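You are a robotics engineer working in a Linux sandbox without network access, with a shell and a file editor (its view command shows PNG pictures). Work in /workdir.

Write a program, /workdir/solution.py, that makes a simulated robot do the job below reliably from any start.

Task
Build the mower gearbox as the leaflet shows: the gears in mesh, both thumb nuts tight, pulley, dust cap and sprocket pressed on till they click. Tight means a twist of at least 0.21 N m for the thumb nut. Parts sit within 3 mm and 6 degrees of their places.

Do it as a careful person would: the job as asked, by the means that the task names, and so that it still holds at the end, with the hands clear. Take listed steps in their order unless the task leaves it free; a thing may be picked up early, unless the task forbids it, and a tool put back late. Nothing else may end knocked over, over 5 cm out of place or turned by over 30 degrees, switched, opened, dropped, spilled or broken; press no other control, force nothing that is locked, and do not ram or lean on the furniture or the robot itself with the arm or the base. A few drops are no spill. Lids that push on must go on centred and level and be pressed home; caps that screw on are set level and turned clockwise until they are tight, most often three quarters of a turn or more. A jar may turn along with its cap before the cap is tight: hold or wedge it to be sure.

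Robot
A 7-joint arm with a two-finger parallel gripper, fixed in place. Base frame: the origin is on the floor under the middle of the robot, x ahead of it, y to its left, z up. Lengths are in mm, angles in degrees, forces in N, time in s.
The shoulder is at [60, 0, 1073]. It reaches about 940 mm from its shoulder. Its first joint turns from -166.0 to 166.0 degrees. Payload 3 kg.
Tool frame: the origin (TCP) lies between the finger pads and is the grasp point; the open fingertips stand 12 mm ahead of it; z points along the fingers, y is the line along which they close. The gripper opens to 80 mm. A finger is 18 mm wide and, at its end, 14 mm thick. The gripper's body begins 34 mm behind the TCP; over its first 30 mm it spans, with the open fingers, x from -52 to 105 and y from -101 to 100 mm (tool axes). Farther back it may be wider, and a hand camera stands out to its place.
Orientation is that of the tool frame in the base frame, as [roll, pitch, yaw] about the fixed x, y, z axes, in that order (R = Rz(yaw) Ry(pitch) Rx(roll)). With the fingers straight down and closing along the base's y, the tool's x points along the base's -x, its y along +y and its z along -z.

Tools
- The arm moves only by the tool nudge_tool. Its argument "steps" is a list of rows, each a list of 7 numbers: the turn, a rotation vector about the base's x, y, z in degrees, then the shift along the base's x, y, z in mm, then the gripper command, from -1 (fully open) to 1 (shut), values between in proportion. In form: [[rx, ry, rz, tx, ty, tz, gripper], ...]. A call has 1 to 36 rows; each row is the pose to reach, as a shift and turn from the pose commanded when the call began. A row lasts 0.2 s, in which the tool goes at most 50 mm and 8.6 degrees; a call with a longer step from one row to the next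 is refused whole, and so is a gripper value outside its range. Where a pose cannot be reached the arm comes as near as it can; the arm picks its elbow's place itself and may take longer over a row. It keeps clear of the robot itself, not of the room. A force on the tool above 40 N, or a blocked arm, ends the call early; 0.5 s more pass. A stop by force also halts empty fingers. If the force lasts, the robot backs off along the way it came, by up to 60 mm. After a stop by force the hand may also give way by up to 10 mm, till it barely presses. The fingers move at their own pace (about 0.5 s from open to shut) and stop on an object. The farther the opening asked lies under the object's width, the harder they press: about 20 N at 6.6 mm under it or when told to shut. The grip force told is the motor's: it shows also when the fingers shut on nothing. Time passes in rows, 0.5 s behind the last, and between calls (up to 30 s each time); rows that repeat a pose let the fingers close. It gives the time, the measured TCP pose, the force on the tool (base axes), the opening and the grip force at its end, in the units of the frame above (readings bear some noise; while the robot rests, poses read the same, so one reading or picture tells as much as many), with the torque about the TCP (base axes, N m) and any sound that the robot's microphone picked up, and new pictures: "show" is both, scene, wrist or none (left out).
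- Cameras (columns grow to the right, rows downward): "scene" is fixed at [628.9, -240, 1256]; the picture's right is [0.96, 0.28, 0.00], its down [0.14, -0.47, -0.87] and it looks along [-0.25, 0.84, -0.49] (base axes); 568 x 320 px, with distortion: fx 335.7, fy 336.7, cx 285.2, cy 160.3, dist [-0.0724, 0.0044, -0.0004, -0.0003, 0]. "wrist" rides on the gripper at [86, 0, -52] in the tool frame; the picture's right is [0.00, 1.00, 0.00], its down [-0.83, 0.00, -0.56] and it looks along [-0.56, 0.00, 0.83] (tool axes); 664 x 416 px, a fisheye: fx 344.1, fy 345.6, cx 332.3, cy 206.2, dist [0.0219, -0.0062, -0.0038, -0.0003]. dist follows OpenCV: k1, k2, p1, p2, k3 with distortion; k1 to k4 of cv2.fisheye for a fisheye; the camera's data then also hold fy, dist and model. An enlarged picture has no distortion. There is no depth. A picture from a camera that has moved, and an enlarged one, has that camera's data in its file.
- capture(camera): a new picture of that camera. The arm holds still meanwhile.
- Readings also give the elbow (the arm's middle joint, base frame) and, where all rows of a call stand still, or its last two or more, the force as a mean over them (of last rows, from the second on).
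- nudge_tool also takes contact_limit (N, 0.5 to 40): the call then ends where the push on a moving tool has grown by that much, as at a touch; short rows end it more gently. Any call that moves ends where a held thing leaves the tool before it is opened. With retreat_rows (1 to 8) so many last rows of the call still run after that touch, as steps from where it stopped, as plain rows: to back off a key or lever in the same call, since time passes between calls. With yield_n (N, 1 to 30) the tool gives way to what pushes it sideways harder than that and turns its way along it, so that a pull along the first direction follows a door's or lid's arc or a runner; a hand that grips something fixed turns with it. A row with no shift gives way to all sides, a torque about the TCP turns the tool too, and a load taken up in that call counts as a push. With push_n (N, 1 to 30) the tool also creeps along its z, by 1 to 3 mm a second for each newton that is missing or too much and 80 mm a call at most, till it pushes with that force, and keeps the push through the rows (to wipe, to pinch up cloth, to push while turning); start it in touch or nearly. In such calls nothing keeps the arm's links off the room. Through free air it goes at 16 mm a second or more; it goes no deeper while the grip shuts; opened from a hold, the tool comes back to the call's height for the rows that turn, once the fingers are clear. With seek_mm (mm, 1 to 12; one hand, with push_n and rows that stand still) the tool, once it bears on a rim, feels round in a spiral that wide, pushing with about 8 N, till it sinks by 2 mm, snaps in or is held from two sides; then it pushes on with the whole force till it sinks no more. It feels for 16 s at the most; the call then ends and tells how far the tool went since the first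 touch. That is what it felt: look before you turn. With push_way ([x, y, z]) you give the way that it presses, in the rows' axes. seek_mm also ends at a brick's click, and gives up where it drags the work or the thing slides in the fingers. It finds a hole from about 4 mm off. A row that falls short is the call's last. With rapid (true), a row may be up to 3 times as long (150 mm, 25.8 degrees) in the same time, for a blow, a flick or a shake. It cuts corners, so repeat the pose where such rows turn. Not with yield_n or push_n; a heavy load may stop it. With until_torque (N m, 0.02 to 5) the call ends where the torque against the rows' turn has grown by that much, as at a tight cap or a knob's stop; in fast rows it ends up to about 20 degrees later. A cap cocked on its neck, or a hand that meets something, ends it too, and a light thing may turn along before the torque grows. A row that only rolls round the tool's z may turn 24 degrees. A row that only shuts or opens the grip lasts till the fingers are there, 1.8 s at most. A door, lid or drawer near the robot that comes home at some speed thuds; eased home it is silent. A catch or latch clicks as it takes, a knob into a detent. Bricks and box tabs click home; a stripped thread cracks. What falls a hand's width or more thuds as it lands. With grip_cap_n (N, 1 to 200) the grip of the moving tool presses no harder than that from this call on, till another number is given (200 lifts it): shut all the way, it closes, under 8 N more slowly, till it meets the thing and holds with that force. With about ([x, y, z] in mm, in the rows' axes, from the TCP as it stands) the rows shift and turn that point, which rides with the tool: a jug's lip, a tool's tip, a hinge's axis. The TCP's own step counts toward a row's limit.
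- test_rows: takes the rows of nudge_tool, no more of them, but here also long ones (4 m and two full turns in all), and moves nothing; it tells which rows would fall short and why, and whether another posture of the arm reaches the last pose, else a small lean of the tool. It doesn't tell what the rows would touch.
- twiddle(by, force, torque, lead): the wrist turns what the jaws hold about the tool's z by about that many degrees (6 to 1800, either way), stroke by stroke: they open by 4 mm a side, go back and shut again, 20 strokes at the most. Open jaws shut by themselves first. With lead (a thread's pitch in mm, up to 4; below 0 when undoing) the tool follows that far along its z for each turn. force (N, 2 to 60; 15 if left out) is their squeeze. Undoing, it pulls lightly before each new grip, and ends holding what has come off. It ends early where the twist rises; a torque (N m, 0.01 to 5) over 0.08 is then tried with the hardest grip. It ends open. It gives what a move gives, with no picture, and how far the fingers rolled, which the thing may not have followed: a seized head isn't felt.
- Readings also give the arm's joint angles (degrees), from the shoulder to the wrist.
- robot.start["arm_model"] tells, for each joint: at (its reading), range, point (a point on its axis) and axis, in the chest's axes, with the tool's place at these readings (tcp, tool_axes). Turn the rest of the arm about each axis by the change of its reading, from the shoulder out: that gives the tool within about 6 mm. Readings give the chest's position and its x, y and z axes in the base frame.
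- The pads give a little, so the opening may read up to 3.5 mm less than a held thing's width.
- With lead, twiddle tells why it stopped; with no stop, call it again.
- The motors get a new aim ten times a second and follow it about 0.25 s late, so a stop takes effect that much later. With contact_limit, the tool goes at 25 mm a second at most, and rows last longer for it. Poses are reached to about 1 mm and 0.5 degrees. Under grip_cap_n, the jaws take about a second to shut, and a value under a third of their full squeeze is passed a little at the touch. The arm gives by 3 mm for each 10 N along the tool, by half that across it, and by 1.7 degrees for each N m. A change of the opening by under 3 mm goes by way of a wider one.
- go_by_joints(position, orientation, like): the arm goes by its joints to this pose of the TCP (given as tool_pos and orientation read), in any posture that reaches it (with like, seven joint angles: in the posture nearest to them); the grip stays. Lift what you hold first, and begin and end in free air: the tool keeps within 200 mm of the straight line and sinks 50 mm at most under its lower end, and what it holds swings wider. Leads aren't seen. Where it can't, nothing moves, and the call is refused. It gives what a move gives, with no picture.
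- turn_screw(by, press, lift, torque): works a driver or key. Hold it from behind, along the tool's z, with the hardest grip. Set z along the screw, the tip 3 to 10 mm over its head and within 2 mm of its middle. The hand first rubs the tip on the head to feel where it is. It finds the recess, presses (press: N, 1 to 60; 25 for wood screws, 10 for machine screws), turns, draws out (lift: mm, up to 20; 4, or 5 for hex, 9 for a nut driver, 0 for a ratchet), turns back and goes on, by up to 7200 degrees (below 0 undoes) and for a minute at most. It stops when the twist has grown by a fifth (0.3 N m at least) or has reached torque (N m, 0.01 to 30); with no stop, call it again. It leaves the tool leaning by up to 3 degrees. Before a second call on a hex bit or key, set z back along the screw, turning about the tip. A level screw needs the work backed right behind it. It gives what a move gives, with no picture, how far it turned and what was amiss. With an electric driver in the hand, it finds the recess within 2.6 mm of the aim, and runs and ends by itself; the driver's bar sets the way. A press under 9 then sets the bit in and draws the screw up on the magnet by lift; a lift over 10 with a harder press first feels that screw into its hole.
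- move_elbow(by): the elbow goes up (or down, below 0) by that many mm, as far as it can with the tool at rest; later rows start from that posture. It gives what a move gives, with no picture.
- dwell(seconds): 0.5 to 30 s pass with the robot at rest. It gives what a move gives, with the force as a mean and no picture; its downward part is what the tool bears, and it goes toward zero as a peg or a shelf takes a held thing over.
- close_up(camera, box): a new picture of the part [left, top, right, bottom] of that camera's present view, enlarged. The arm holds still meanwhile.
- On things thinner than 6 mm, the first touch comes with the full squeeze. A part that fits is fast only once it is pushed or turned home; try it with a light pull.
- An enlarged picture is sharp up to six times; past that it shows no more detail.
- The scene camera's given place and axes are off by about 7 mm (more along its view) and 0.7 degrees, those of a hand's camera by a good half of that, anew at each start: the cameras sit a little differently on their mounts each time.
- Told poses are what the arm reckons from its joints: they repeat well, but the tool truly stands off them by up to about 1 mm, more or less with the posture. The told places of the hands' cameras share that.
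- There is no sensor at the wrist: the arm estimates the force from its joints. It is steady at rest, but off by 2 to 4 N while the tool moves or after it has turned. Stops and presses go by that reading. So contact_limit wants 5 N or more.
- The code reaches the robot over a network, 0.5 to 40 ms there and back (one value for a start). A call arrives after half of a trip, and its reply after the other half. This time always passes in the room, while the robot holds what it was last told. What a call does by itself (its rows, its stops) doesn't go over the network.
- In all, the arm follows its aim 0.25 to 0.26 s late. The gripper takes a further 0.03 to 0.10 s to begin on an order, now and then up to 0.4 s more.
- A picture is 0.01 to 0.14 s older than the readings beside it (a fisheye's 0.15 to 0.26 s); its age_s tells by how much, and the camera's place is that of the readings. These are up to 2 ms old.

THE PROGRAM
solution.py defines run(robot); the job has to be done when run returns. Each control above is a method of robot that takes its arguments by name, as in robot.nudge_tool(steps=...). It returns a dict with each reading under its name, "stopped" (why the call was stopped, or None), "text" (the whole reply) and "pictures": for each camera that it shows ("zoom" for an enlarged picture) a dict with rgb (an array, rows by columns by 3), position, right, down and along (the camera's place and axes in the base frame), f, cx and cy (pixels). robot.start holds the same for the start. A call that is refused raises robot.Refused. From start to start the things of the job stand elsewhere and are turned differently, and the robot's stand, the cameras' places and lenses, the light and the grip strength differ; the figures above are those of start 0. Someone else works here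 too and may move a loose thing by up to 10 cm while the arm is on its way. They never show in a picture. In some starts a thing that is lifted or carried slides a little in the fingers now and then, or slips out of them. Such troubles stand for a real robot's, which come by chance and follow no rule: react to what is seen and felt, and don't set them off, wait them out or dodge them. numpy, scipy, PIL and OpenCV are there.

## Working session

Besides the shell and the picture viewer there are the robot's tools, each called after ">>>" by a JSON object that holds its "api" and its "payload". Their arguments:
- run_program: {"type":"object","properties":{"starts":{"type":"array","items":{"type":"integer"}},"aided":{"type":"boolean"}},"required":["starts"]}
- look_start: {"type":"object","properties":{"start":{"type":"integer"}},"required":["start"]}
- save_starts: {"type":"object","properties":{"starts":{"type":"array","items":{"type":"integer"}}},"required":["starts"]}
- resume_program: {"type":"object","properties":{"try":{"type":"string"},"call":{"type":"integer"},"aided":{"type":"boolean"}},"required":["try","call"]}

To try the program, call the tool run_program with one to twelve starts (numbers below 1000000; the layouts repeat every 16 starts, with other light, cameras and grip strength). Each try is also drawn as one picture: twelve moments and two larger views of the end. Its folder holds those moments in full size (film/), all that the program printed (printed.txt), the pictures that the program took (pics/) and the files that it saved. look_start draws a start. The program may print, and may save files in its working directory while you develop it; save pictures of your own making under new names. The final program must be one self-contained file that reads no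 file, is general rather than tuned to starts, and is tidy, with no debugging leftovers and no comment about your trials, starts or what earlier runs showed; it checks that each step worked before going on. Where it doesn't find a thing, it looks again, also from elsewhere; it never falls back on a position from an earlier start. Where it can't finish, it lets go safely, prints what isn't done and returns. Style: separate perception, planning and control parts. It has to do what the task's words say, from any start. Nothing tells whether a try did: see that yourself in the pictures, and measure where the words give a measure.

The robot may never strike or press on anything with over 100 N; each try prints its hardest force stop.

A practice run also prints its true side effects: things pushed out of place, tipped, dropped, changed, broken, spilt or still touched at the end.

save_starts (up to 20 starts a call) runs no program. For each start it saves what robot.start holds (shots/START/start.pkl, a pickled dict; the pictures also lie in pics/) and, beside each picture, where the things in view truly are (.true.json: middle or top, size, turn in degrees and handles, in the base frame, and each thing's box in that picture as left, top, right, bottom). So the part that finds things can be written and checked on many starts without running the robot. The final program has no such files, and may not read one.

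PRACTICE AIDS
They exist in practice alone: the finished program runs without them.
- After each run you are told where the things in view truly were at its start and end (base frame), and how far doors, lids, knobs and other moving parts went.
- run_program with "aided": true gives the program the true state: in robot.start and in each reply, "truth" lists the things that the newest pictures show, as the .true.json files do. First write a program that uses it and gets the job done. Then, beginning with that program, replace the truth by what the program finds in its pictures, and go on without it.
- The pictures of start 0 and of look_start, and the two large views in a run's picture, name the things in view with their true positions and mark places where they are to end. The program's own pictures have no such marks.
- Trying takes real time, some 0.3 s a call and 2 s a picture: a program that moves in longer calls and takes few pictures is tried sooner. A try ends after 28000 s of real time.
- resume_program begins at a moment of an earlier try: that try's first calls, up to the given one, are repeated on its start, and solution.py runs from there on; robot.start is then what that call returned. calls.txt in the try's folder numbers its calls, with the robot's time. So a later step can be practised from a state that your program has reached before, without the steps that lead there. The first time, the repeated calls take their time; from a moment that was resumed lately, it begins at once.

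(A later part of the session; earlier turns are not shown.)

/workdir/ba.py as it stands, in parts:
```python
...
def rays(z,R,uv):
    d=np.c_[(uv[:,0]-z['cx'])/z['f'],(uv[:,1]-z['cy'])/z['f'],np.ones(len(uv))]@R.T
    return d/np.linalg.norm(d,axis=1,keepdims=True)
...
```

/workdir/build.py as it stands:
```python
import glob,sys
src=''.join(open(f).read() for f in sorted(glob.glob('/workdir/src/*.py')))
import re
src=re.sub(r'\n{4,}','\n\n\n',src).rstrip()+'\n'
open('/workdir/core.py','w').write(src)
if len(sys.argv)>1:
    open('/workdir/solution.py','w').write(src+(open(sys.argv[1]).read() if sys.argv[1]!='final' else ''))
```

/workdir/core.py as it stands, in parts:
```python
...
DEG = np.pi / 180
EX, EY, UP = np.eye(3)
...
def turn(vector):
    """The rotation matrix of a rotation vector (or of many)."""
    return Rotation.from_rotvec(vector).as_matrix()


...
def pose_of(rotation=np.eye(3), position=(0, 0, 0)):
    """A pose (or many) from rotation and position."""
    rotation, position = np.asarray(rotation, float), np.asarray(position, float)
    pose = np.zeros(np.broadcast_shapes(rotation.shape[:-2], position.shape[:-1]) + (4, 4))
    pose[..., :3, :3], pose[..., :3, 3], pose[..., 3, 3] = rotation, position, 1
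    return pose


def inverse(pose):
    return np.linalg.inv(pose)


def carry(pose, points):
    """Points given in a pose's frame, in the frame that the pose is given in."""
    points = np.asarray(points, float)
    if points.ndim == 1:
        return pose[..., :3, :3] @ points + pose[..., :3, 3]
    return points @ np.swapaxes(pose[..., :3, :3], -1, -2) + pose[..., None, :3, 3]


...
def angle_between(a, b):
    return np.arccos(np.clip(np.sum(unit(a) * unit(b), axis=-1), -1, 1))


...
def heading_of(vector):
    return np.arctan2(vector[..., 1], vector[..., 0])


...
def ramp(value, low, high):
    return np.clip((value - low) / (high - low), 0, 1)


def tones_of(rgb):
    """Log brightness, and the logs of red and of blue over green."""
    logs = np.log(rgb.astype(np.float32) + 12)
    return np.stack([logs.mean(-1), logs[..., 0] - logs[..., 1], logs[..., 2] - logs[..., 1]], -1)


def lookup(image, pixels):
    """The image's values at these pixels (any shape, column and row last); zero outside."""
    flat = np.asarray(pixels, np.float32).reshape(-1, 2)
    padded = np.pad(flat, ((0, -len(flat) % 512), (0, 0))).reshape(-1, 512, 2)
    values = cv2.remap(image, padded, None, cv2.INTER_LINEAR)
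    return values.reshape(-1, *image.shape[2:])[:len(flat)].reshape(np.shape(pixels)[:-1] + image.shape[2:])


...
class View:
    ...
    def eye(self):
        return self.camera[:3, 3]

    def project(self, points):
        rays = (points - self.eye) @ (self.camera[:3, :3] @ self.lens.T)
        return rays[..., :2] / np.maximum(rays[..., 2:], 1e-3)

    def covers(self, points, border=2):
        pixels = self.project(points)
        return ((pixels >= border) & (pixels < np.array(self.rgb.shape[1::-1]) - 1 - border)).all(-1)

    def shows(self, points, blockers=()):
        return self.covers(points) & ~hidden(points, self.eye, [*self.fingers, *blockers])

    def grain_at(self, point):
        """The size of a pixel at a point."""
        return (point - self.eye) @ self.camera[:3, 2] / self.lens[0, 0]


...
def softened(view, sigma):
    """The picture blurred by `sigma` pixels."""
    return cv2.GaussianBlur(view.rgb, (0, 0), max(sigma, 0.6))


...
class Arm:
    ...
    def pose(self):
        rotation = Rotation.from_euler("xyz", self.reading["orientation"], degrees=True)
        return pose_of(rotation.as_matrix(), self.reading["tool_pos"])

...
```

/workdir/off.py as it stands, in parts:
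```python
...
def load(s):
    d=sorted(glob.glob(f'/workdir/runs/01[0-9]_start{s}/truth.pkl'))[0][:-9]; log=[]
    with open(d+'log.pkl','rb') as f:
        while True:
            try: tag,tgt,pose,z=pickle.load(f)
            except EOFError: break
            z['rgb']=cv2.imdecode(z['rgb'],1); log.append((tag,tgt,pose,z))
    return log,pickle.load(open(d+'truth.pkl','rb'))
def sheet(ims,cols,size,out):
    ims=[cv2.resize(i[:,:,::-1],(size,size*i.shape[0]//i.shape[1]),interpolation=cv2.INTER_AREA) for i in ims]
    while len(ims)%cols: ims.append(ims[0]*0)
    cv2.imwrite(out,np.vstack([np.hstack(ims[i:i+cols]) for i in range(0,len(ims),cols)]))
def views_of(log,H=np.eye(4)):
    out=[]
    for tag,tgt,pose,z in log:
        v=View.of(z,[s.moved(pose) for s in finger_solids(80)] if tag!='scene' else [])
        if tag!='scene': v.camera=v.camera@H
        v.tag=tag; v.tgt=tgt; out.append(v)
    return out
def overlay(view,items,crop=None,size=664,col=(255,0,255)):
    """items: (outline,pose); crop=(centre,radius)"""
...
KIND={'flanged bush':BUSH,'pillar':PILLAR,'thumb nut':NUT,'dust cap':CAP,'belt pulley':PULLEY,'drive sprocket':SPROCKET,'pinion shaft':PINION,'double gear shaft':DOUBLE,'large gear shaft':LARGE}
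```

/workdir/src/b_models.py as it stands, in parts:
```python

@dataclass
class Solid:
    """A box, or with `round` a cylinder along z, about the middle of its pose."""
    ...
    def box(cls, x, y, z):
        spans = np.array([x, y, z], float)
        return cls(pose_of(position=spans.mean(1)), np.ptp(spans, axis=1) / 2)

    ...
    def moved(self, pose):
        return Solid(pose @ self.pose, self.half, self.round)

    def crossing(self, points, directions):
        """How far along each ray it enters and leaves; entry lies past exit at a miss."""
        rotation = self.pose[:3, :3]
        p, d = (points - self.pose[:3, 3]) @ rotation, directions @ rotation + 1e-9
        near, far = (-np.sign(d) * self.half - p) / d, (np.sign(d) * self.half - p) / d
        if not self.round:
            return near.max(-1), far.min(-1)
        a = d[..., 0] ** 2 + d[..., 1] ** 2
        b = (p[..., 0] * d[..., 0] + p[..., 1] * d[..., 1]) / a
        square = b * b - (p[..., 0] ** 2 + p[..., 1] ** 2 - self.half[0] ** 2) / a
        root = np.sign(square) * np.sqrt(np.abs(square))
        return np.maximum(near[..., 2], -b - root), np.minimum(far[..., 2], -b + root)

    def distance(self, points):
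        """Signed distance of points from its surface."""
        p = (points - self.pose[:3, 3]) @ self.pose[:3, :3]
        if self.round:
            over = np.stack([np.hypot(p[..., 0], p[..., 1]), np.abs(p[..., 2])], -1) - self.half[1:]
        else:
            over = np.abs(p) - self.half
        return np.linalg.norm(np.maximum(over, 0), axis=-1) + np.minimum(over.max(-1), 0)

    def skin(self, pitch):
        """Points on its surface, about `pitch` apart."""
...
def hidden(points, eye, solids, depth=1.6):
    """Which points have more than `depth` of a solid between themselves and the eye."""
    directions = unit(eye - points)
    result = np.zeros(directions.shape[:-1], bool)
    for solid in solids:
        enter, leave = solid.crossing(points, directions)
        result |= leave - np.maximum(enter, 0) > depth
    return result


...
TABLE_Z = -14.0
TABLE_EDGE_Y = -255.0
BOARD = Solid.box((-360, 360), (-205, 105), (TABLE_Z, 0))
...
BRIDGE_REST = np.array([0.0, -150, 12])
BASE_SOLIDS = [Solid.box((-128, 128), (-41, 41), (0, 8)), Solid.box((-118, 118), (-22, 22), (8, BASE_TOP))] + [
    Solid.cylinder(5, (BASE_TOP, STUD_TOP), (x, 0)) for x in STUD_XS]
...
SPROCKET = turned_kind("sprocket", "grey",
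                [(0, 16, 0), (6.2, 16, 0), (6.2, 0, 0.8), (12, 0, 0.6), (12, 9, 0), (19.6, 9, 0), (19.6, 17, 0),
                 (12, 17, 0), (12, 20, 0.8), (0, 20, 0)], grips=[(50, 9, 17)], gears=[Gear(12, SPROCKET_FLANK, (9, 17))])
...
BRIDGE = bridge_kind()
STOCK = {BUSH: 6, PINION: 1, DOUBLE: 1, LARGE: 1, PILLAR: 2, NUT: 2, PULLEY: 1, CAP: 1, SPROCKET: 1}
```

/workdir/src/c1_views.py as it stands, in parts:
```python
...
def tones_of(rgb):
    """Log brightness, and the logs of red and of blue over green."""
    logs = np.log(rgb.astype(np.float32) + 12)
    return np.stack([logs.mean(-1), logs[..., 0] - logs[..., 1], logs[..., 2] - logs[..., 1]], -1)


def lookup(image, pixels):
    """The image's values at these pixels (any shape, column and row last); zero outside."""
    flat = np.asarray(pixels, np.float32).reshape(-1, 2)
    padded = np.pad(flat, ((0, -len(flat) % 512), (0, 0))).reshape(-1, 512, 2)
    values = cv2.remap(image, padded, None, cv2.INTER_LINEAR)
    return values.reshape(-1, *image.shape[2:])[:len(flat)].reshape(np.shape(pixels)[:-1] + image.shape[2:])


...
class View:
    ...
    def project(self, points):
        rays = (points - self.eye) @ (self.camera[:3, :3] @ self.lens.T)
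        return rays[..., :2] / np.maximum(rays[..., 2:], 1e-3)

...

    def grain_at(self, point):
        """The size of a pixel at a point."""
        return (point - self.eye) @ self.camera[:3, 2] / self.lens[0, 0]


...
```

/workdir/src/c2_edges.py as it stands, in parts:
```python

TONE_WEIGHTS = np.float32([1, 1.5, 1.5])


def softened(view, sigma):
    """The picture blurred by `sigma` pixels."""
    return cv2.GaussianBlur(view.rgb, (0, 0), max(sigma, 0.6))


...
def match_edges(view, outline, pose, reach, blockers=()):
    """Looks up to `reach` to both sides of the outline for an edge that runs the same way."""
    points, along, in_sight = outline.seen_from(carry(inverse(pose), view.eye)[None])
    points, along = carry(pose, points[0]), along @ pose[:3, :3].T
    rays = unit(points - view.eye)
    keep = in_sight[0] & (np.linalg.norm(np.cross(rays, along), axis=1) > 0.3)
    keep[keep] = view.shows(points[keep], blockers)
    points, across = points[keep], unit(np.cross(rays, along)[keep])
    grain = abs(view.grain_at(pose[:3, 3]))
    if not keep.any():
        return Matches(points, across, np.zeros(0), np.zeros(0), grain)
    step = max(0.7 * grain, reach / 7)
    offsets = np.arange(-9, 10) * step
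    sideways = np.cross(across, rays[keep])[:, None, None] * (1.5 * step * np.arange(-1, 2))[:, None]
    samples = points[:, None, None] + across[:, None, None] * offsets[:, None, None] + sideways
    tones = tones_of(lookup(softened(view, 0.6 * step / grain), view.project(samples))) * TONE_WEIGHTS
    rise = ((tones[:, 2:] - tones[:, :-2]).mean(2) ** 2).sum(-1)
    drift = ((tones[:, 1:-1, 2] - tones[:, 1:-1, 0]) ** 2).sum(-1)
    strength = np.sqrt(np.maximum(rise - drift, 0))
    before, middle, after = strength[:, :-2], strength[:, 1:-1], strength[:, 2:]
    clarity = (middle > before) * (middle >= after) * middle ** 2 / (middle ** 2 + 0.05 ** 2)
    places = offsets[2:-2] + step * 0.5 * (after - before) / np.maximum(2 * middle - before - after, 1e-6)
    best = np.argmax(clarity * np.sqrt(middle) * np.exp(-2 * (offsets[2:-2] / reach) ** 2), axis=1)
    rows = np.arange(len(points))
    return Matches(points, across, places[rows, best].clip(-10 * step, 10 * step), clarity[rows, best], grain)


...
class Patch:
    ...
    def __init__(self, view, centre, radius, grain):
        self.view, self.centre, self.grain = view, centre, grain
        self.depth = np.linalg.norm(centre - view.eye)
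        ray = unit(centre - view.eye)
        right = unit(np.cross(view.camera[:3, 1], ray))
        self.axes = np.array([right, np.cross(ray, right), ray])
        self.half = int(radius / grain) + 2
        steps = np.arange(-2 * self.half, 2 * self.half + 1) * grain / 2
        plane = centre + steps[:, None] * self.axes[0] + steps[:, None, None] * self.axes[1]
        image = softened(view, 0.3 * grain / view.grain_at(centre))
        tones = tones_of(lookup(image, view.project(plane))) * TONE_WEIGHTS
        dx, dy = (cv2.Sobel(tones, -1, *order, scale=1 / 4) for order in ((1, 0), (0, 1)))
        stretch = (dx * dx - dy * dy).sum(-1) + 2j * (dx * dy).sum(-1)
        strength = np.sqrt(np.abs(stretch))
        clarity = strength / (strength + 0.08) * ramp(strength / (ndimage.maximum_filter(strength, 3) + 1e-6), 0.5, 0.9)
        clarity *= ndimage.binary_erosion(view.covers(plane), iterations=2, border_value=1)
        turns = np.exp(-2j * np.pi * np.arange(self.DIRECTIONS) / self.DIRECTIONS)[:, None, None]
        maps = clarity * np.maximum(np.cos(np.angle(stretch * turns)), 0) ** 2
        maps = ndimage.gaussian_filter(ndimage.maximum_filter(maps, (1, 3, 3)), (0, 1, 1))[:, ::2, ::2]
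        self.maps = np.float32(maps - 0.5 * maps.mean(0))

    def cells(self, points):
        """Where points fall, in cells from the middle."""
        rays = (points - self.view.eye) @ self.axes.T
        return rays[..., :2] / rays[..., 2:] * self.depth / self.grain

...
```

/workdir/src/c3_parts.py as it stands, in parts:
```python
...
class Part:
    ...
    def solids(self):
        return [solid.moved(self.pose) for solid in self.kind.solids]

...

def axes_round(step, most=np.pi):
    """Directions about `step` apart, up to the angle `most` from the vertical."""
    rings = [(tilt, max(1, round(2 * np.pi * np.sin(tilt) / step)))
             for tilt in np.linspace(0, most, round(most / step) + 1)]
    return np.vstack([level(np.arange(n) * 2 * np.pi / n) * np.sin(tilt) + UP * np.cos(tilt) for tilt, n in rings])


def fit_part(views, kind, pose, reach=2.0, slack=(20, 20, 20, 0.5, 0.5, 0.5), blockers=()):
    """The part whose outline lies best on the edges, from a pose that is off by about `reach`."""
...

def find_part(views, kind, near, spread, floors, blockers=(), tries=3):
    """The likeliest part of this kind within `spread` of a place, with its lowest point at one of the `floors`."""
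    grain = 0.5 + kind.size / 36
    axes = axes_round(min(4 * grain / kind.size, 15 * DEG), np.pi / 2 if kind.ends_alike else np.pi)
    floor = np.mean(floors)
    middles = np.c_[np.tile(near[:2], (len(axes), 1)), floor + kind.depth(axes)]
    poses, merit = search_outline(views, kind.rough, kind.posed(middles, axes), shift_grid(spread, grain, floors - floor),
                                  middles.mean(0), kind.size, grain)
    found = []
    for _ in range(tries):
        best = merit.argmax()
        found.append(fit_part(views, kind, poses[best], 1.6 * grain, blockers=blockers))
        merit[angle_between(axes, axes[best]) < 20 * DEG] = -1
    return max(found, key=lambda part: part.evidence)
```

View /workdir/v/m1.png

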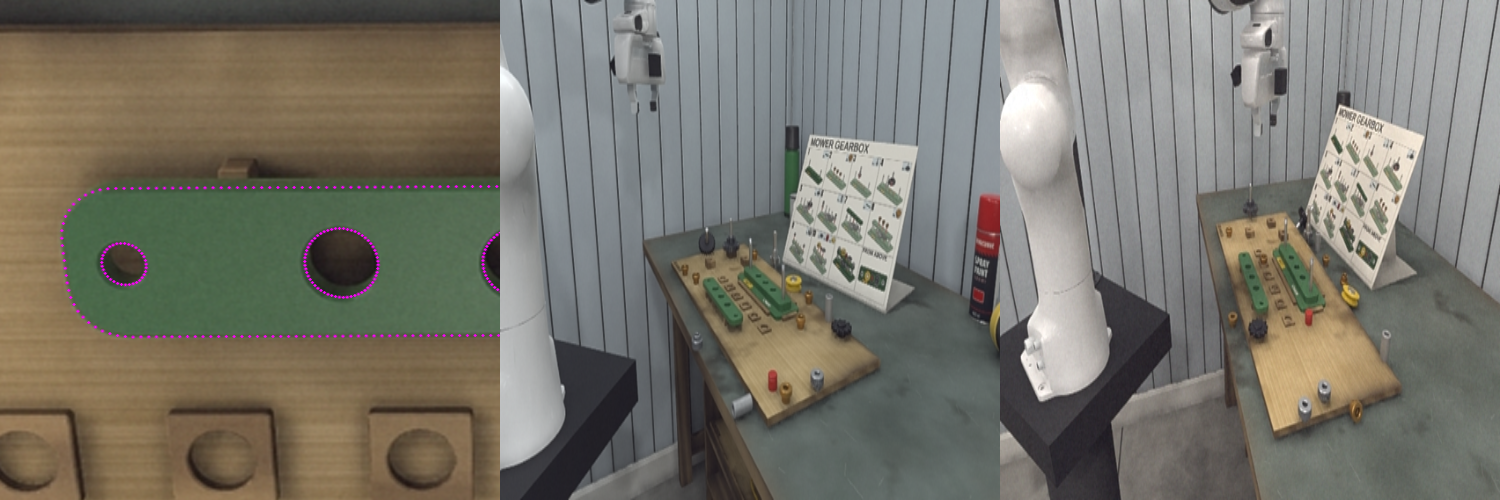

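```bash
cd /workdir && cat >> src/b_models.py <<'EOF'

# The leaflet, from the middle of its foot; it is taken a little steeper than it stands.
LEAFLET_WIDTH = 420.0
LEAFLET = Solid.box((-LEAFLET_WIDTH / 2 - 4, LEAFLET_WIDTH / 2 + 4), (-3, 130), (0, 305)).moved(pose_of(turn(-22 * DEG * EX)))
WORK_AREA = ((-520, 520), (TABLE_EDGE_Y - 10, 260))
FENCES = [Solid.box((-900, 900), (340, 900), (TABLE_Z, 300))] + [
    Solid.box(sorted((side * 640, side * 1200)), (TABLE_EDGE_Y, 900), (TABLE_Z, 300)) for side in (-1, 1)]
EOF
cat > src/c4_survey.py <<'EOF'


def plan_grid(x, y, pitch, z=0.0):
    """Points of a level grid, in rows along x."""
    xs, ys = np.meshgrid(np.arange(x[0], x[1] + 1, pitch), np.arange(y[0], y[1] + 1, pitch))
    return np.stack([xs, ys, np.full(xs.shape, z)], -1).astype(float)


def placed_grid(pose, grid):
    return grid @ pose[:3, :3].T + pose[:3, 3]


class Palette:
    """Tells colours apart on a scale that runs from the table's hue to the board's, whatever the cast."""

    COLOURS = ("brass", "yellow", "red", "grey", "green", "paper")

    def __init__(self, views, bench):
        def hue_at(x, z):
            points = carry(bench, np.vstack([plan_grid(x, (-190, 90), 8, z).reshape(-1, 3) * (side, 1, 1)
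                                             for side in (-1, 1)]))
            return np.median(np.vstack([tones_of(lookup(softened(view, 1.5), view.project(points)))[view.shows(points)]
                                        for view in views]), axis=0)[1:]

        self.table = hue_at((380, 460), TABLE_Z)
        span = hue_at((160, 340), 0) - self.table
        self.scale = np.array([span, (-span[1], span[0])]) / (span @ span)

    def shares(self, view, points):
        """How much the picture shows each of the colours at these points."""
        hue = tones_of(lookup(softened(view, 1.5), view.project(points)))[..., 1:]
        warm, purple = np.moveaxis((hue - self.table) @ self.scale.T, -1, 0)
        tinted = ramp(purple, 0.07, 0.17) * ramp(-purple, -1.0, -0.8)
        return np.stack([ramp(warm, 1.3, 1.6) * ramp(-abs(purple + 0.1), -0.7, -0.5),
                         ramp(warm, 1.6, 2.0) * ramp(-purple, 0.6, 0.9),
                         ramp(purple, 1.0, 1.4),
                         tinted * ramp(-warm, -0.5, -0.25),
                         ramp(-purple, 0.3, 0.6) * ramp(-warm, -1.2, -0.9),
                         tinted], -1)

    def plan(self, views, points):
        """The colours at these points, as the mean over the views that show them."""
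        total, count = np.zeros(points.shape[:-1] + (len(self.COLOURS),)), np.zeros(points.shape[:-1])
        for view in views:
            seen = view.covers(points)
            seen[seen] = view.shows(points[seen])
            if seen.any():
                total[seen] += self.shares(view, points[seen])
                count += seen
        return dict(zip(self.COLOURS, np.moveaxis(total / np.maximum(count, 1)[..., None], -1, 0)))

    def likeness(self, views, part):
        """The share of the part's surface that shows in the part's own colour."""
        points = carry(part.pose, (part.kind.skin[::3] - part.kind.middle) * 0.85 + part.kind.middle)
        return self.plan(views, points)[part.kind.colour].mean()


def find_leaflet(views, bench, palette):
    """The pose of the middle of the leaflet's foot, or None where it does not stand by the board."""
    pitch, half = 4.0, 240
    grid = plan_grid((-700, 700), (-100, 560), pitch, TABLE_Z)
    paper = palette.plan(views, placed_grid(bench, grid))["paper"] * (grid[..., 1] > 110)
    best, found = 0.25, None
    for heading in np.arange(-30, 31) * DEG:
        x, y, _ = np.moveaxis(plan_grid((-half, half), (-half, half), pitch) @ turn(heading * UP), -1, 0)
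        inside = (abs(x) < LEAFLET_WIDTH / 2) & (y > 0) & (y < 28)
        before = (abs(x) < LEAFLET_WIDTH / 2 + 24) & (abs(y) < 28) & ~inside
        pattern = inside / inside.sum() - before / before.sum()
        _, value, _, (column, row) = cv2.minMaxLoc(cv2.matchTemplate(np.float32(paper), np.float32(pattern), cv2.TM_CCORR))
        if value > best:
            best, found = value, bench @ pose_of(turn(heading * UP), grid[row, column] + (half, half, 0))
    return found


def belt_end(views, bench, palette):
    """The sign of x at the end of the base that bears the yellow label."""
    grid = plan_grid((-100, 100), (-40, 40), 2.0, 8)
    colours = palette.plan(views, placed_grid(bench, grid))
    return 1.0 if ((colours["yellow"] + colours["brass"]) * grid[..., 0] * (abs(grid[..., 1]) > 22)).sum() > 0 else -1.0


def colour_spots(views, bench, palette, blockers):
    """The places where loose parts may lie, strongest first, each as (colour, place)."""
    pitch = 3.0
    grid = plan_grid(*WORK_AREA, pitch)
    grid[..., 2] = 12 + np.where(BOARD.distance(grid) < 5, 0, TABLE_Z)
    points = placed_grid(bench, grid)
    free = np.min([solid.distance(points) for solid in blockers], axis=0) > 6
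    colours = palette.plan(views, points)
    colours["grey"] *= ramp(grid[..., 1], TABLE_EDGE_Y - 9, TABLE_EDGE_Y + 9)
    spots = []
    for colour in {kind.colour for kind in STOCK}:
        density = ndimage.gaussian_filter(colours[colour] * free, (14 if colour == "yellow" else 7) / pitch)
        peaks = (density == ndimage.maximum_filter(density, 9)) & (density > 0.12)
        spots += [(value, colour, place) for value, place in zip(density[peaks], points[peaks])]
    return [spot[1:] for spot in sorted(spots, key=lambda spot: -spot[0])]


def best_views(views, place, radius, count=3):
    """A few views that show a place whole, sharply and from different sides."""
    corners = place + radius * np.vstack([np.eye(3), -np.eye(3)[:2]])
    rated = [(view.shows(corners).mean() ** 3 / view.grain_at(place), view) for view in views if view.covers(place)]
    chosen = []
    while rated and len(chosen) < count:
        rated.sort(key=lambda pair: pair[0] * min(
            [angle_between(pair[1].eye - place, view.eye - place) for view in chosen] + [0.6]))
        chosen.append(rated.pop()[1])
    return chosen


def recognise(views, palette, kinds, near, floors, blockers=()):
    """The part, of one of these kinds, that best explains what the views show near a place."""
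    def rating(part):
        return part.evidence * ramp(palette.likeness(views, part), 0.05, 0.4)

    best = None
    for axes in (np.array([UP, -UP]), None):
        found = [find_part(views, kind, near, 6 + 0.6 * kind.size, floors, blockers, axes) for kind in kinds]
        best = max(found + [best] * bool(best), key=rating)
        if best.support > 0.66 and rating(best) > 0.9 * best.evidence:
            break
    return best if best.support > 0.42 and rating(best) > 0.5 * best.evidence else None


def find_loose_parts(views, bench, palette, wanted, known, blockers):
    """Parts of the `wanted` kinds (a list, with repeats) that the views show, apart from the `known` ones."""
    floors = bench[2, 3] + np.arange(TABLE_Z - 2, 5, 2.0)
    found = []
    for colour, place in colour_spots(views, bench, palette, blockers):
        if any(part.kind.colour == colour and part.distance(place) < 8 for part in found + known):
            continue
        kinds = [kind for kind in STOCK if kind.colour == colour
                 and sum(part.kind is kind and part.support > 0.58 for part in found) < wanted.count(kind)]
        some = best_views(views, place, 30)
        part = recognise(some, palette, kinds, place, floors, blockers) if kinds and some else None
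        if part:
            found.append(part)
    kept = []
    for part in sorted(found, key=lambda part: -part.evidence):
        spare = sum(other.kind is part.kind for other in kept) < wanted.count(part.kind)
        if spare and not any(part.overlaps(other) for other in kept + known):
            kept.append(part)
    return kept
EOF
python3 - <<'EOF'
s=open('/workdir/src/c3_parts.py').read()
s=s.replace('''

def axes_round''','''
    def distance(self, points):
        return np.min([solid.distance(points) for solid in self.solids], axis=0)

    def overlaps(self, other):
        return min(self.distance(carry(other.pose, other.kind.skin)).min(),
                   other.distance(carry(self.pose, self.kind.skin)).min()) < -3.5


def axes_round''')
s=s.replace("def find_part(views, kind, near, spread, floors, blockers=(), tries=3):","def find_part(views, kind, near, spread, floors, blockers=(), axes=None):")
s=s.replace("    axes = axes_round(min","    if axes is None:\n        axes = axes_round(min")
s=s.replace('''    for _ in range(tries):
''','''    while len(found) < 3 and merit.max() > 0.8 * top:
''').replace("    found = []\n    while","    found, top = [], merit.max()\n    while").replace("merit.max() > 0.8 * top","merit.max() >= 0.8 * top")
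open('/workdir/src/c3_parts.py','w').write(s)
EOF
python3 build.py; cat > t11.py <<'EOF'
from off import *
import sys
cal=pickle.load(open('v/cal.pkl','rb'))
for s in map(int,sys.argv[1:]):
    log,T=load(s); H,B=cal[s]; V=[v for v in views_of(log,H) if v.tag in('grid','cal')]; t=time.time()
    pal=Palette(V,B); L=find_leaflet(V,B,pal); l=inverse(B)@L; be=belt_end(V,B,pal); t1=time.time()
    bl=[x.moved(B) for x in BASE_SOLIDS]+[LEAFLET.moved(L),BRIDGE.solids[0].moved(B@pose_of(position=BRIDGE_REST))]
    sp=colour_spots(V,B,pal,bl); t2=time.time()
    P=find_loose_parts(V,B,pal,[k for k,n in STOCK.items() for _ in range(n)],[],bl)
    print(s,'leaf',l[:2,3],round(heading_of(l[:3,0])/DEG),be,'spots',len(sp),'found',len(P),np.round([t1-t,t2-t1,time.time()-t2]),'min',np.sort([p.support for p in P])[:4])
    for th in T['truth']:
        if th['name'] not in KIND: continue
        k=KIND[th['name']]; c=[p for p in P if p.kind is k]; p=min(c,key=lambda p:np.linalg.norm(p.middle-th['centre']),default=None)
        if p is None: print('   MISSING',k.name,carry(inverse(B),th['centre']),th['tilt']); continue
        e=np.linalg.norm(p.middle-th['centre']); te=p.tilt/DEG; te=min(te,180-te) if k.ends_alike else te
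        if e>6 or abs(te-th['tilt'])>12: print('   BAD',k.name,carry(inverse(B),th['centre']),round(e),round(te),th['tilt'],round(p.support,2))
EOF
export OMP_NUM_THREADS=1 OPENBLAS_NUM_THREADS=1; python3 t11.py 1 2 3 7 > v/a.txt & python3 t11.py 8 10 12 13 > v/b.txt; wait; cat v/a.txt v/b.txt
```

```text
Still running in the background as job /tmp/bash_jobs.1000/84826d7d97c2 (pid 2722).
```

```bash
cd /workdir; top -bn1 | head -12; kill -- -$(cat /tmp/bash_jobs.1000/84826d7d97c2/pid); cat v/a.txt v/b.txt
```

```text
top - 07:23:54 up  1:17,  0 users,  load average: 2.07, 1.87, 1.23
Tasks: 84 total, 3 running, 81 sleep, 0 d-sleep, 0 stopped, 0 zombie
%Cpu(s):100.0 us,  0.0 sy,  0.0 ni,  0.0 id,  0.0 wa,  0.0 hi,  0.0 si,  0.0 st 
MiB Mem :   3984.8 total,   3360.8 free,    654.6 used,    187.0 buff/cache     
MiB Swap:      0.0 total,      0.0 free,      0.0 used.   3330.2 avail Mem 

  PID USER      PR  NI    VIRT    RES    SHR S  %CPU  %MEM     TIME+ COMMAND
 2729 agent     20   0  551324 240484  57320 R 100.0   5.9   9:39.11 python3.13
 2730 agent     20   0  547204 236460  57464 R  98.3   5.8   9:40.62 python3.13
 2748 agent     20   0    8484   5528   3268 R   4.7   0.1   0:00.01 top
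    1 root      10 -10   62768  11540   9272 S   0.0   0.3   0:17.43 process_a+
    2 root      20   0       0      0      0 S   0.0   0.0   0:00.02 kthreadd
```

```bash
cd /workdir; export OMP_NUM_THREADS=1 OPENBLAS_NUM_THREADS=1; cat > prof.py <<'EOF'
import sys,cProfile,pstats,signal,runpy
def h(*a): raise KeyboardInterrupt
signal.signal(signal.SIGALRM,h); signal.alarm(int(sys.argv[1])); sys.argv=sys.argv[2:]
p=cProfile.Profile(); p.enable()
try: runpy.run_path(sys.argv[0],run_name='__main__')
except KeyboardInterrupt: pass
p.disable(); st=pstats.Stats(p).stats
for k,v in sorted(st.items(),key=lambda kv:-kv[1][3])[:34]:
    if 'core' in k[0] or v[2]>1: print(k[2][:40],v[0],round(v[2],1),round(v[3],1),end=' | ')
EOF
python3 prof.py 100 t11.py 2
```

```text
2 leaf [ 24. 232.] 13 -1.0 spots 47 found 16 [ 2.  1. 55.] min [0.61 0.63 0.63 0.64]
find_loose_parts 1 0.0 54.5 | recognise 18 0.0 53.5 | find_part 73 0.0 52.0 | fit_part 145 0.0 31.7 | search_outline 129 0.1 27.0 | match_edges 3176 3.2 23.8 | fitted 290 0.0 21.3 | fit_outline 290 0.3 21.3 | __init__ 356 3.4 13.6 | <built-in method builtins.sum> 462 1.2 12.6 | <genexpr> 779 0.0 11.4 | agreement 572 3.8 11.4 | hidden 7550 0.8 9.4 | <method 'reduce' of 'numpy.ufunc' object 194871 8.4 8.4 | crossing 51975 5.9 7.9 | seen_from 3748 1.0 7.2 | softened 3952 0.0 6.8 | <GaussianBlur> 3952 6.8 6.8 | shows 3802 0.0 5.0 | project 9435 3.9 3.9 | edge_support 145 0.0 3.4 | plan 115 0.2 3.4 | _mean 8313 0.4 3.0 | _sum 72114 0.0 2.6 | 
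```

```bash
cd /workdir; python3 - <<'EOF'
s=open('/workdir/src/c1_views.py').read()
s=s.replace('''    def grain_at(self''','''    def tones(self, pixels, blur):
        """The tones at these pixels, of the picture blurred by so many pixels."""
        blur, flat = max(blur, 0.6), pixels.reshape(-1, 2)
        limit = np.array(self.rgb.shape[1::-1])
        low = np.clip([flat[:, 0].min() - 3 * blur, flat[:, 1].min() - 3 * blur], 0, limit - 2).astype(int)
        high = np.clip([flat[:, 0].max() + 3 * blur + 2, flat[:, 1].max() + 3 * blur + 2], low + 2, limit).astype(int)
        part = cv2.GaussianBlur(self.rgb[low[1]:high[1], low[0]:high[0]].astype(np.float32), (0, 0), blur)
        return tones_of(lookup(part, pixels - low))

    def grain_at(self''')
s=s.replace('''    logs = np.log(rgb.astype(np.float32) + 12)
    return np.stack([logs.mean(-1), logs[..., 0] - logs[..., 1], logs[..., 2] - logs[..., 1]], -1)''','''    mixing = np.float32([[1 / 3, 1, 0], [1 / 3, -1, -1], [1 / 3, 0, 1]])
    return (np.log(rgb.reshape(-1, 3) + np.float32(12)) @ mixing).reshape(rgb.shape)''')
s=s.replace('''        rays = (points - self.eye) @ (self.camera[:3, :3] @ self.lens.T)
        return rays[..., :2] / np.maximum(rays[..., 2:], 1e-3)''','''        rays = self.lens @ self.camera[:3, :3].T @ (np.reshape(points, (-1, 3)) - self.eye).T
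        return (rays[:2] / np.maximum(rays[2], 1e-3)).T.reshape(np.shape(points)[:-1] + (2,))''')
s=s.replace("cv2.remap(image, padded, None, cv2.INTER_LINEAR)","cv2.remap(image, padded, None, cv2.INTER_LINEAR)")
open('/workdir/src/c1_views.py','w').write(s)

s=open('/workdir/src/c2_edges.py').read()
a=s.index("def softened"); b=s.index("@dataclass\nclass Matches"); s=s[:a]+s[b:]
a=s.index("    sideways = np.cross"); b=s.index("    strength = np.sqrt(np.maximum(rise")
s=s[:a]+'''    pixels = view.project(points)
    outward, onward = (np.float32(view.project(points + step * way) - pixels)
                       for way in (across, 1.5 * np.cross(across, rays[keep])))
    samples = np.float32(pixels)[:, None] + outward[:, None] * np.arange(-9, 10, dtype=np.float32)[:, None]
    tones = view.tones(np.stack([samples + k * onward[:, None] for k in (-1, 0, 1)]), 0.6 * step / grain)
    mean = (tones[0] + tones[1] + tones[2]) / 3
    rise, drift = (mean[:, 2:] - mean[:, :-2]) ** 2 @ TONE_WEIGHTS, (tones[2] - tones[0])[:, 1:-1] ** 2 @ TONE_WEIGHTS
'''+s[b:]
s=s.replace("TONE_WEIGHTS = np.float32([1, 1.5, 1.5])","TONE_WEIGHTS = np.float32([1, 2.2, 2.2])")
a=s.index("        image = softened(view, 0.3"); b=s.index("    def cells(self")
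s=s[:a]+'''        tones = view.tones(view.project(plane), 0.3 * grain / view.grain_at(centre))
        dx, dy = (cv2.Sobel(tones, -1, *order, scale=1 / 4) for order in ((1, 0), (0, 1)))
        cosine, sine = (dx * dx - dy * dy) @ TONE_WEIGHTS, 2 * (dx * dy) @ TONE_WEIGHTS
        square, block = np.hypot(cosine, sine) + 1e-9, np.ones((3, 3))
        strength = np.sqrt(square)
        clarity = strength / (strength + 0.08) * ramp(strength / cv2.dilate(strength, block), 0.5, 0.9)
        clarity *= cv2.erode(np.float32(view.covers(plane)), block, iterations=2)
        angles = np.arange(self.DIRECTIONS, dtype=np.float32) * 2 * np.pi / self.DIRECTIONS
        maps = [clarity * np.maximum((cosine * np.cos(angle) + sine * np.sin(angle)) / square, 0) ** 2 for angle in angles]
        maps = np.array([cv2.GaussianBlur(cv2.dilate(one, block), (0, 0), 1)[::2, ::2] for one in maps])
        self.maps = maps - 0.5 * maps.mean(0)

'''+s[b:]
open('/workdir/src/c2_edges.py','w').write(s)

s=open('/workdir/src/b_models.py').read()
s=s.replace('''        if not self.round:
            return near.max(-1), far.min(-1)''','''        if not self.round:
            return (np.maximum(np.maximum(near[..., 0], near[..., 1]), near[..., 2]),
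                    np.minimum(np.minimum(far[..., 0], far[..., 1]), far[..., 2]))''')
s=s.replace('''    for solid in solids:
        enter, leave''','''    for solid in solids:
        enter, leave''')
open('/workdir/src/b_models.py','w').write(s)

s=open('/workdir/src/c4_survey.py').read()
s=s.replace("tones_of(lookup(softened(view, 1.5), view.project(points)))","view.tones(view.project(points), 1.5)")
a=s.index("def recognise"); 
s=s[:a]+'''def recognise(views, palette, kinds, near, floors, blockers=(), axes=None):
    """The part, of one of these kinds, that best explains what the views show near a place; or None."""
    found = [find_part(views, kind, near, 6 + 0.6 * kind.size, floors, blockers, axes) for kind in kinds]
    found = [part for part in found if part and part.support > 0.42 and palette.likeness(views, part) > 0.2]
    return max(found, key=lambda part: part.evidence, default=None)


def find_loose_parts(views, bench, palette, wanted, known, blockers):
    """Parts of the `wanted` kinds (a list, with repeats) that the views show, apart from the `known` ones."""
    floors = bench[2, 3] + np.arange(TABLE_Z - 2, 5, 2.0)
    spots = colour_spots(views, bench, palette, blockers)
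    found = []
    for axes, allowance in ((np.array([UP, -UP]), 40), (None, 14)):
        for colour, place in spots:
            sure = [part for part in found if part.support > 0.6]
            kinds = [kind for kind in STOCK
                     if kind.colour == colour and sum(part.kind is kind for part in sure) < wanted.count(kind)]
            explained = any(part.kind.colour == colour and part.distance(place) < 8 for part in sure + known)
            if kinds and allowance and not explained:
                allowance -= 1
                part = recognise(best_views(views, place, 30), palette, kinds, place, floors, blockers, axes)
                found = best_of(found + [part] * bool(part), wanted, known)
    return found


def best_of(parts, wanted, known):
    """The best attested of these parts that do not overlap and are not more than are wanted."""
    kept = []
    for part in sorted(parts, key=lambda part: -part.evidence):
        spare = sum(other.kind is part.kind for other in kept) < wanted.count(part.kind)
        if spare and not any(part.overlaps(other) for other in kept + known):
            kept.append(part)
    return kept
'''
open('/workdir/src/c4_survey.py','w').write(s)
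s=open('/workdir/src/c3_parts.py').read()
s=s.replace('''    found, top = [], merit.max()
    while len(found) < 3 and merit.max() >= 0.8 * top:''','''    found, least = [], max(0.85 * merit.max(), 0.13)
    while len(found) < 3 and merit.max() > least:''').replace("return max(found, key=lambda part: part.evidence)","return max(found, key=lambda part: part.evidence, default=None)")
s=s.replace("        found.append(fit_part(views, kind, poses[best], 1.6 * grain, blockers=blockers))\n","        found.append(fit_part(views, kind, poses[best], 1.6 * grain, blockers=blockers)); found[-1].merit = merit[best]\n")
s=s.replace('''    def overlaps(self, other):
''','''    def overlaps(self, other):
        if np.linalg.norm(self.middle - other.middle) > self.kind.size + other.kind.size:
            return False
''')
open('/workdir/src/c3_parts.py','w').write(s)
s=open('t11.py').read()
s=s.replace("np.sort([p.support for p in P])[:4])","np.sort([p.support for p in P])[:4],[(p.kind.name[:4],round(float(p.merit),2)) for p in sorted(P,key=lambda p:p.merit)[:4]],flush=True)")
open('t11.py','w').write(s)
EOF
echo "def softened(v,s): return cv2.GaussianBlur(v.rgb,(0,0),s)" >> off.py
python3 build.py; export OMP_NUM_THREADS=1 OPENBLAS_NUM_THREADS=1; timeout 500 python3 t11.py 1 2 3 7 > v/a.txt 2>&1 & timeout 500 python3 t11.py 8 10 12 13 > v/b.txt 2>&1; wait; cat v/a.txt v/b.txt
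```

```text
1 leaf [ 52. 220.] 11 -1.0 spots 56 found 16 [ 2.  1. 49.] min [0.45 0.51 0.54 0.57] [('spro', 0.19), ('doub', 0.24), ('larg', 0.3), ('pini', 0.34)]
   BAD bush [299.77 114.69  -2.42] 231 12 73 0.54
   BAD thumb nut [169.84 143.97  -3.42] 341 1 0 0.57
2 leaf [ 24. 232.] 13 -1.0 spots 50 found 16 [ 1.  1. 24.] min [0.55 0.62 0.62 0.63] [('spro', 0.22), ('larg', 0.28), ('pini', 0.3), ('doub', 0.31)]
3 leaf [ 80. 216.] -6 -1.0 spots 74 found 16 [ 1.  0. 63.] min [0.46 0.49 0.54 0.55] [('pini', 0.19), ('spro', 0.2), ('doub', 0.26), ('larg', 0.29)]
   BAD bush [ -37.45 -225.28   -2.73] 6 4 0 0.72
   BAD bush [-158.65  116.15    0.27] 239 0 73 0.59
   BAD thumb nut [ 211.42 -186.89   12.27] 239 179 0 0.57
7 leaf [-16. 224.] -10 -1.0 spots 55 found 15 [ 1.  0. 63.] min [0.45 0.46 0.47 0.47] [('spro', 0.19), ('pini', 0.2), ('larg', 0.24), ('pill', 0.34)]
   BAD bush [-276.84 -178.06    9.89] 11 13 0 0.46
   BAD bush [  23.13 -232.4    -4.11] 7 4 0 0.72
   BAD bush [-369.28   11.19   -1.11] 207 10 74 0.45
   MISSING double gear shaft [-279.47    9.31   42.89] 0
   BAD pulley [331.3   73.21  10.89] 8 4 0 0.47
8 leaf [ 40. 172.] 0 -1.0 spots 55 found 14 [ 2.  1. 78.] min [0.46 0.47 0.49 0.52] [('pini', 0.25), ('doub', 0.28), ('pill', 0.35), ('dust', 0.38)]
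   BAD bush [273.32  49.27   8.44] 99 179 0 0.52
   MISSING large gear shaft [-398.37  -50.16   18.44] 62
   BAD pillar [155.89 131.22   5.44] 6 1 0 0.61
   BAD thumb nut [197.64  83.87   9.44] 167 4 0 0.56
10 leaf [-120.  200.] 6 -1.0 spots 59 found 15 [ 1.  0. 61.] min [0.54 0.57 0.58 0.58] [('spro', 0.23), ('larg', 0.24), ('doub', 0.24), ('pull', 0.4)]
   BAD bush [370.17 -24.47   0.81] 350 3 74 0.63
   MISSING pinion shaft [-171.95  124.15   30.81] 0
   BAD large gear shaft [-247.58  143.36   20.81] 455 90 60 0.54
12 leaf [ -0. 216.] 8 -1.0 spots 51 found 15 [ 1.  0. 66.] min [0.52 0.56 0.59 0.59] [('doub', 0.21), ('spro', 0.27), ('larg', 0.31), ('pill', 0.35)]
   MISSING pinion shaft [-279.25   77.08   43.72] 0
   BAD pillar [ 60.43 145.05   7.72] 198 0 0 0.59
   BAD pulley [  47.67 -225.42    3.72] 7 11 19 0.65
13 leaf [ 48. 200.] -9 -1.0 spots 61 found 16 [ 2.  1. 19.] min [0.62 0.62 0.63 0.65] [('spro', 0.22), ('thum', 0.3), ('pini', 0.3), ('doub', 0.31)]
   BAD thumb nut [132.22 151.59  -1.89] 144 53 180 0.74
```

```bash
cd /workdir; ls src
cat > t12.py <<'EOF'
from off import *
import sys
cal=pickle.load(open('v/cal.pkl','rb')); ims=[]
for s in map(int,sys.argv[1:]):
    log,T=load(s); H,B=cal[s]; V=[v for v in views_of(log,H) if v.tag in('grid','cal')]
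    pal=Palette(V,B); L=find_leaflet(V,B,pal)
    bl=[x.moved(B) for x in BASE_SOLIDS]+[LEAFLET.moved(L),BRIDGE.solids[0].moved(B@pose_of(position=BRIDGE_REST))]
    P=find_loose_parts(V,B,pal,[k for k,n in STOCK.items() for _ in range(n)],[],bl)
    for p in P:
        if p.kind is SPROCKET and p.support>0.6: continue
        if not any(KIND.get(t['name']) is p.kind and np.linalg.norm(p.middle-t['centre'])<12 for t in T['truth']):
            vs=best_views(V,p.middle,30); print(s,p.kind.name,carry(inverse(B),p.middle),round(p.support,2),round(pal.likeness(vs,p),2),len(vs))
            ims+=[overlay(v,[(p.kind.fine,p.pose)],(p.middle,p.kind.size*1.6),260) for v in vs[:2]]
sheet(ims,6,260,'v/m1.png')
EOF
export OMP_NUM_THREADS=1 OPENBLAS_NUM_THREADS=1; timeout 400 python3 t12.py 1 10 13
```

```text
a_math.py
b_models.py
c1_views.py
c2_edges.py
c3_parts.py
c4_survey.py
d1_kin.py
e1_arm.py
1 sprocket [ 358.39 -167.4    10.26] 0.59 0.97 3
10 sprocket [ 155.14 -177.7    10.91] 0.6 0.95 3
10 large gear shaft [-460.37 -257.86   39.43] 0.54 0.91 1
13 thumb nut [  2.77 213.95  -3.25] 0.74 0.83 3
```

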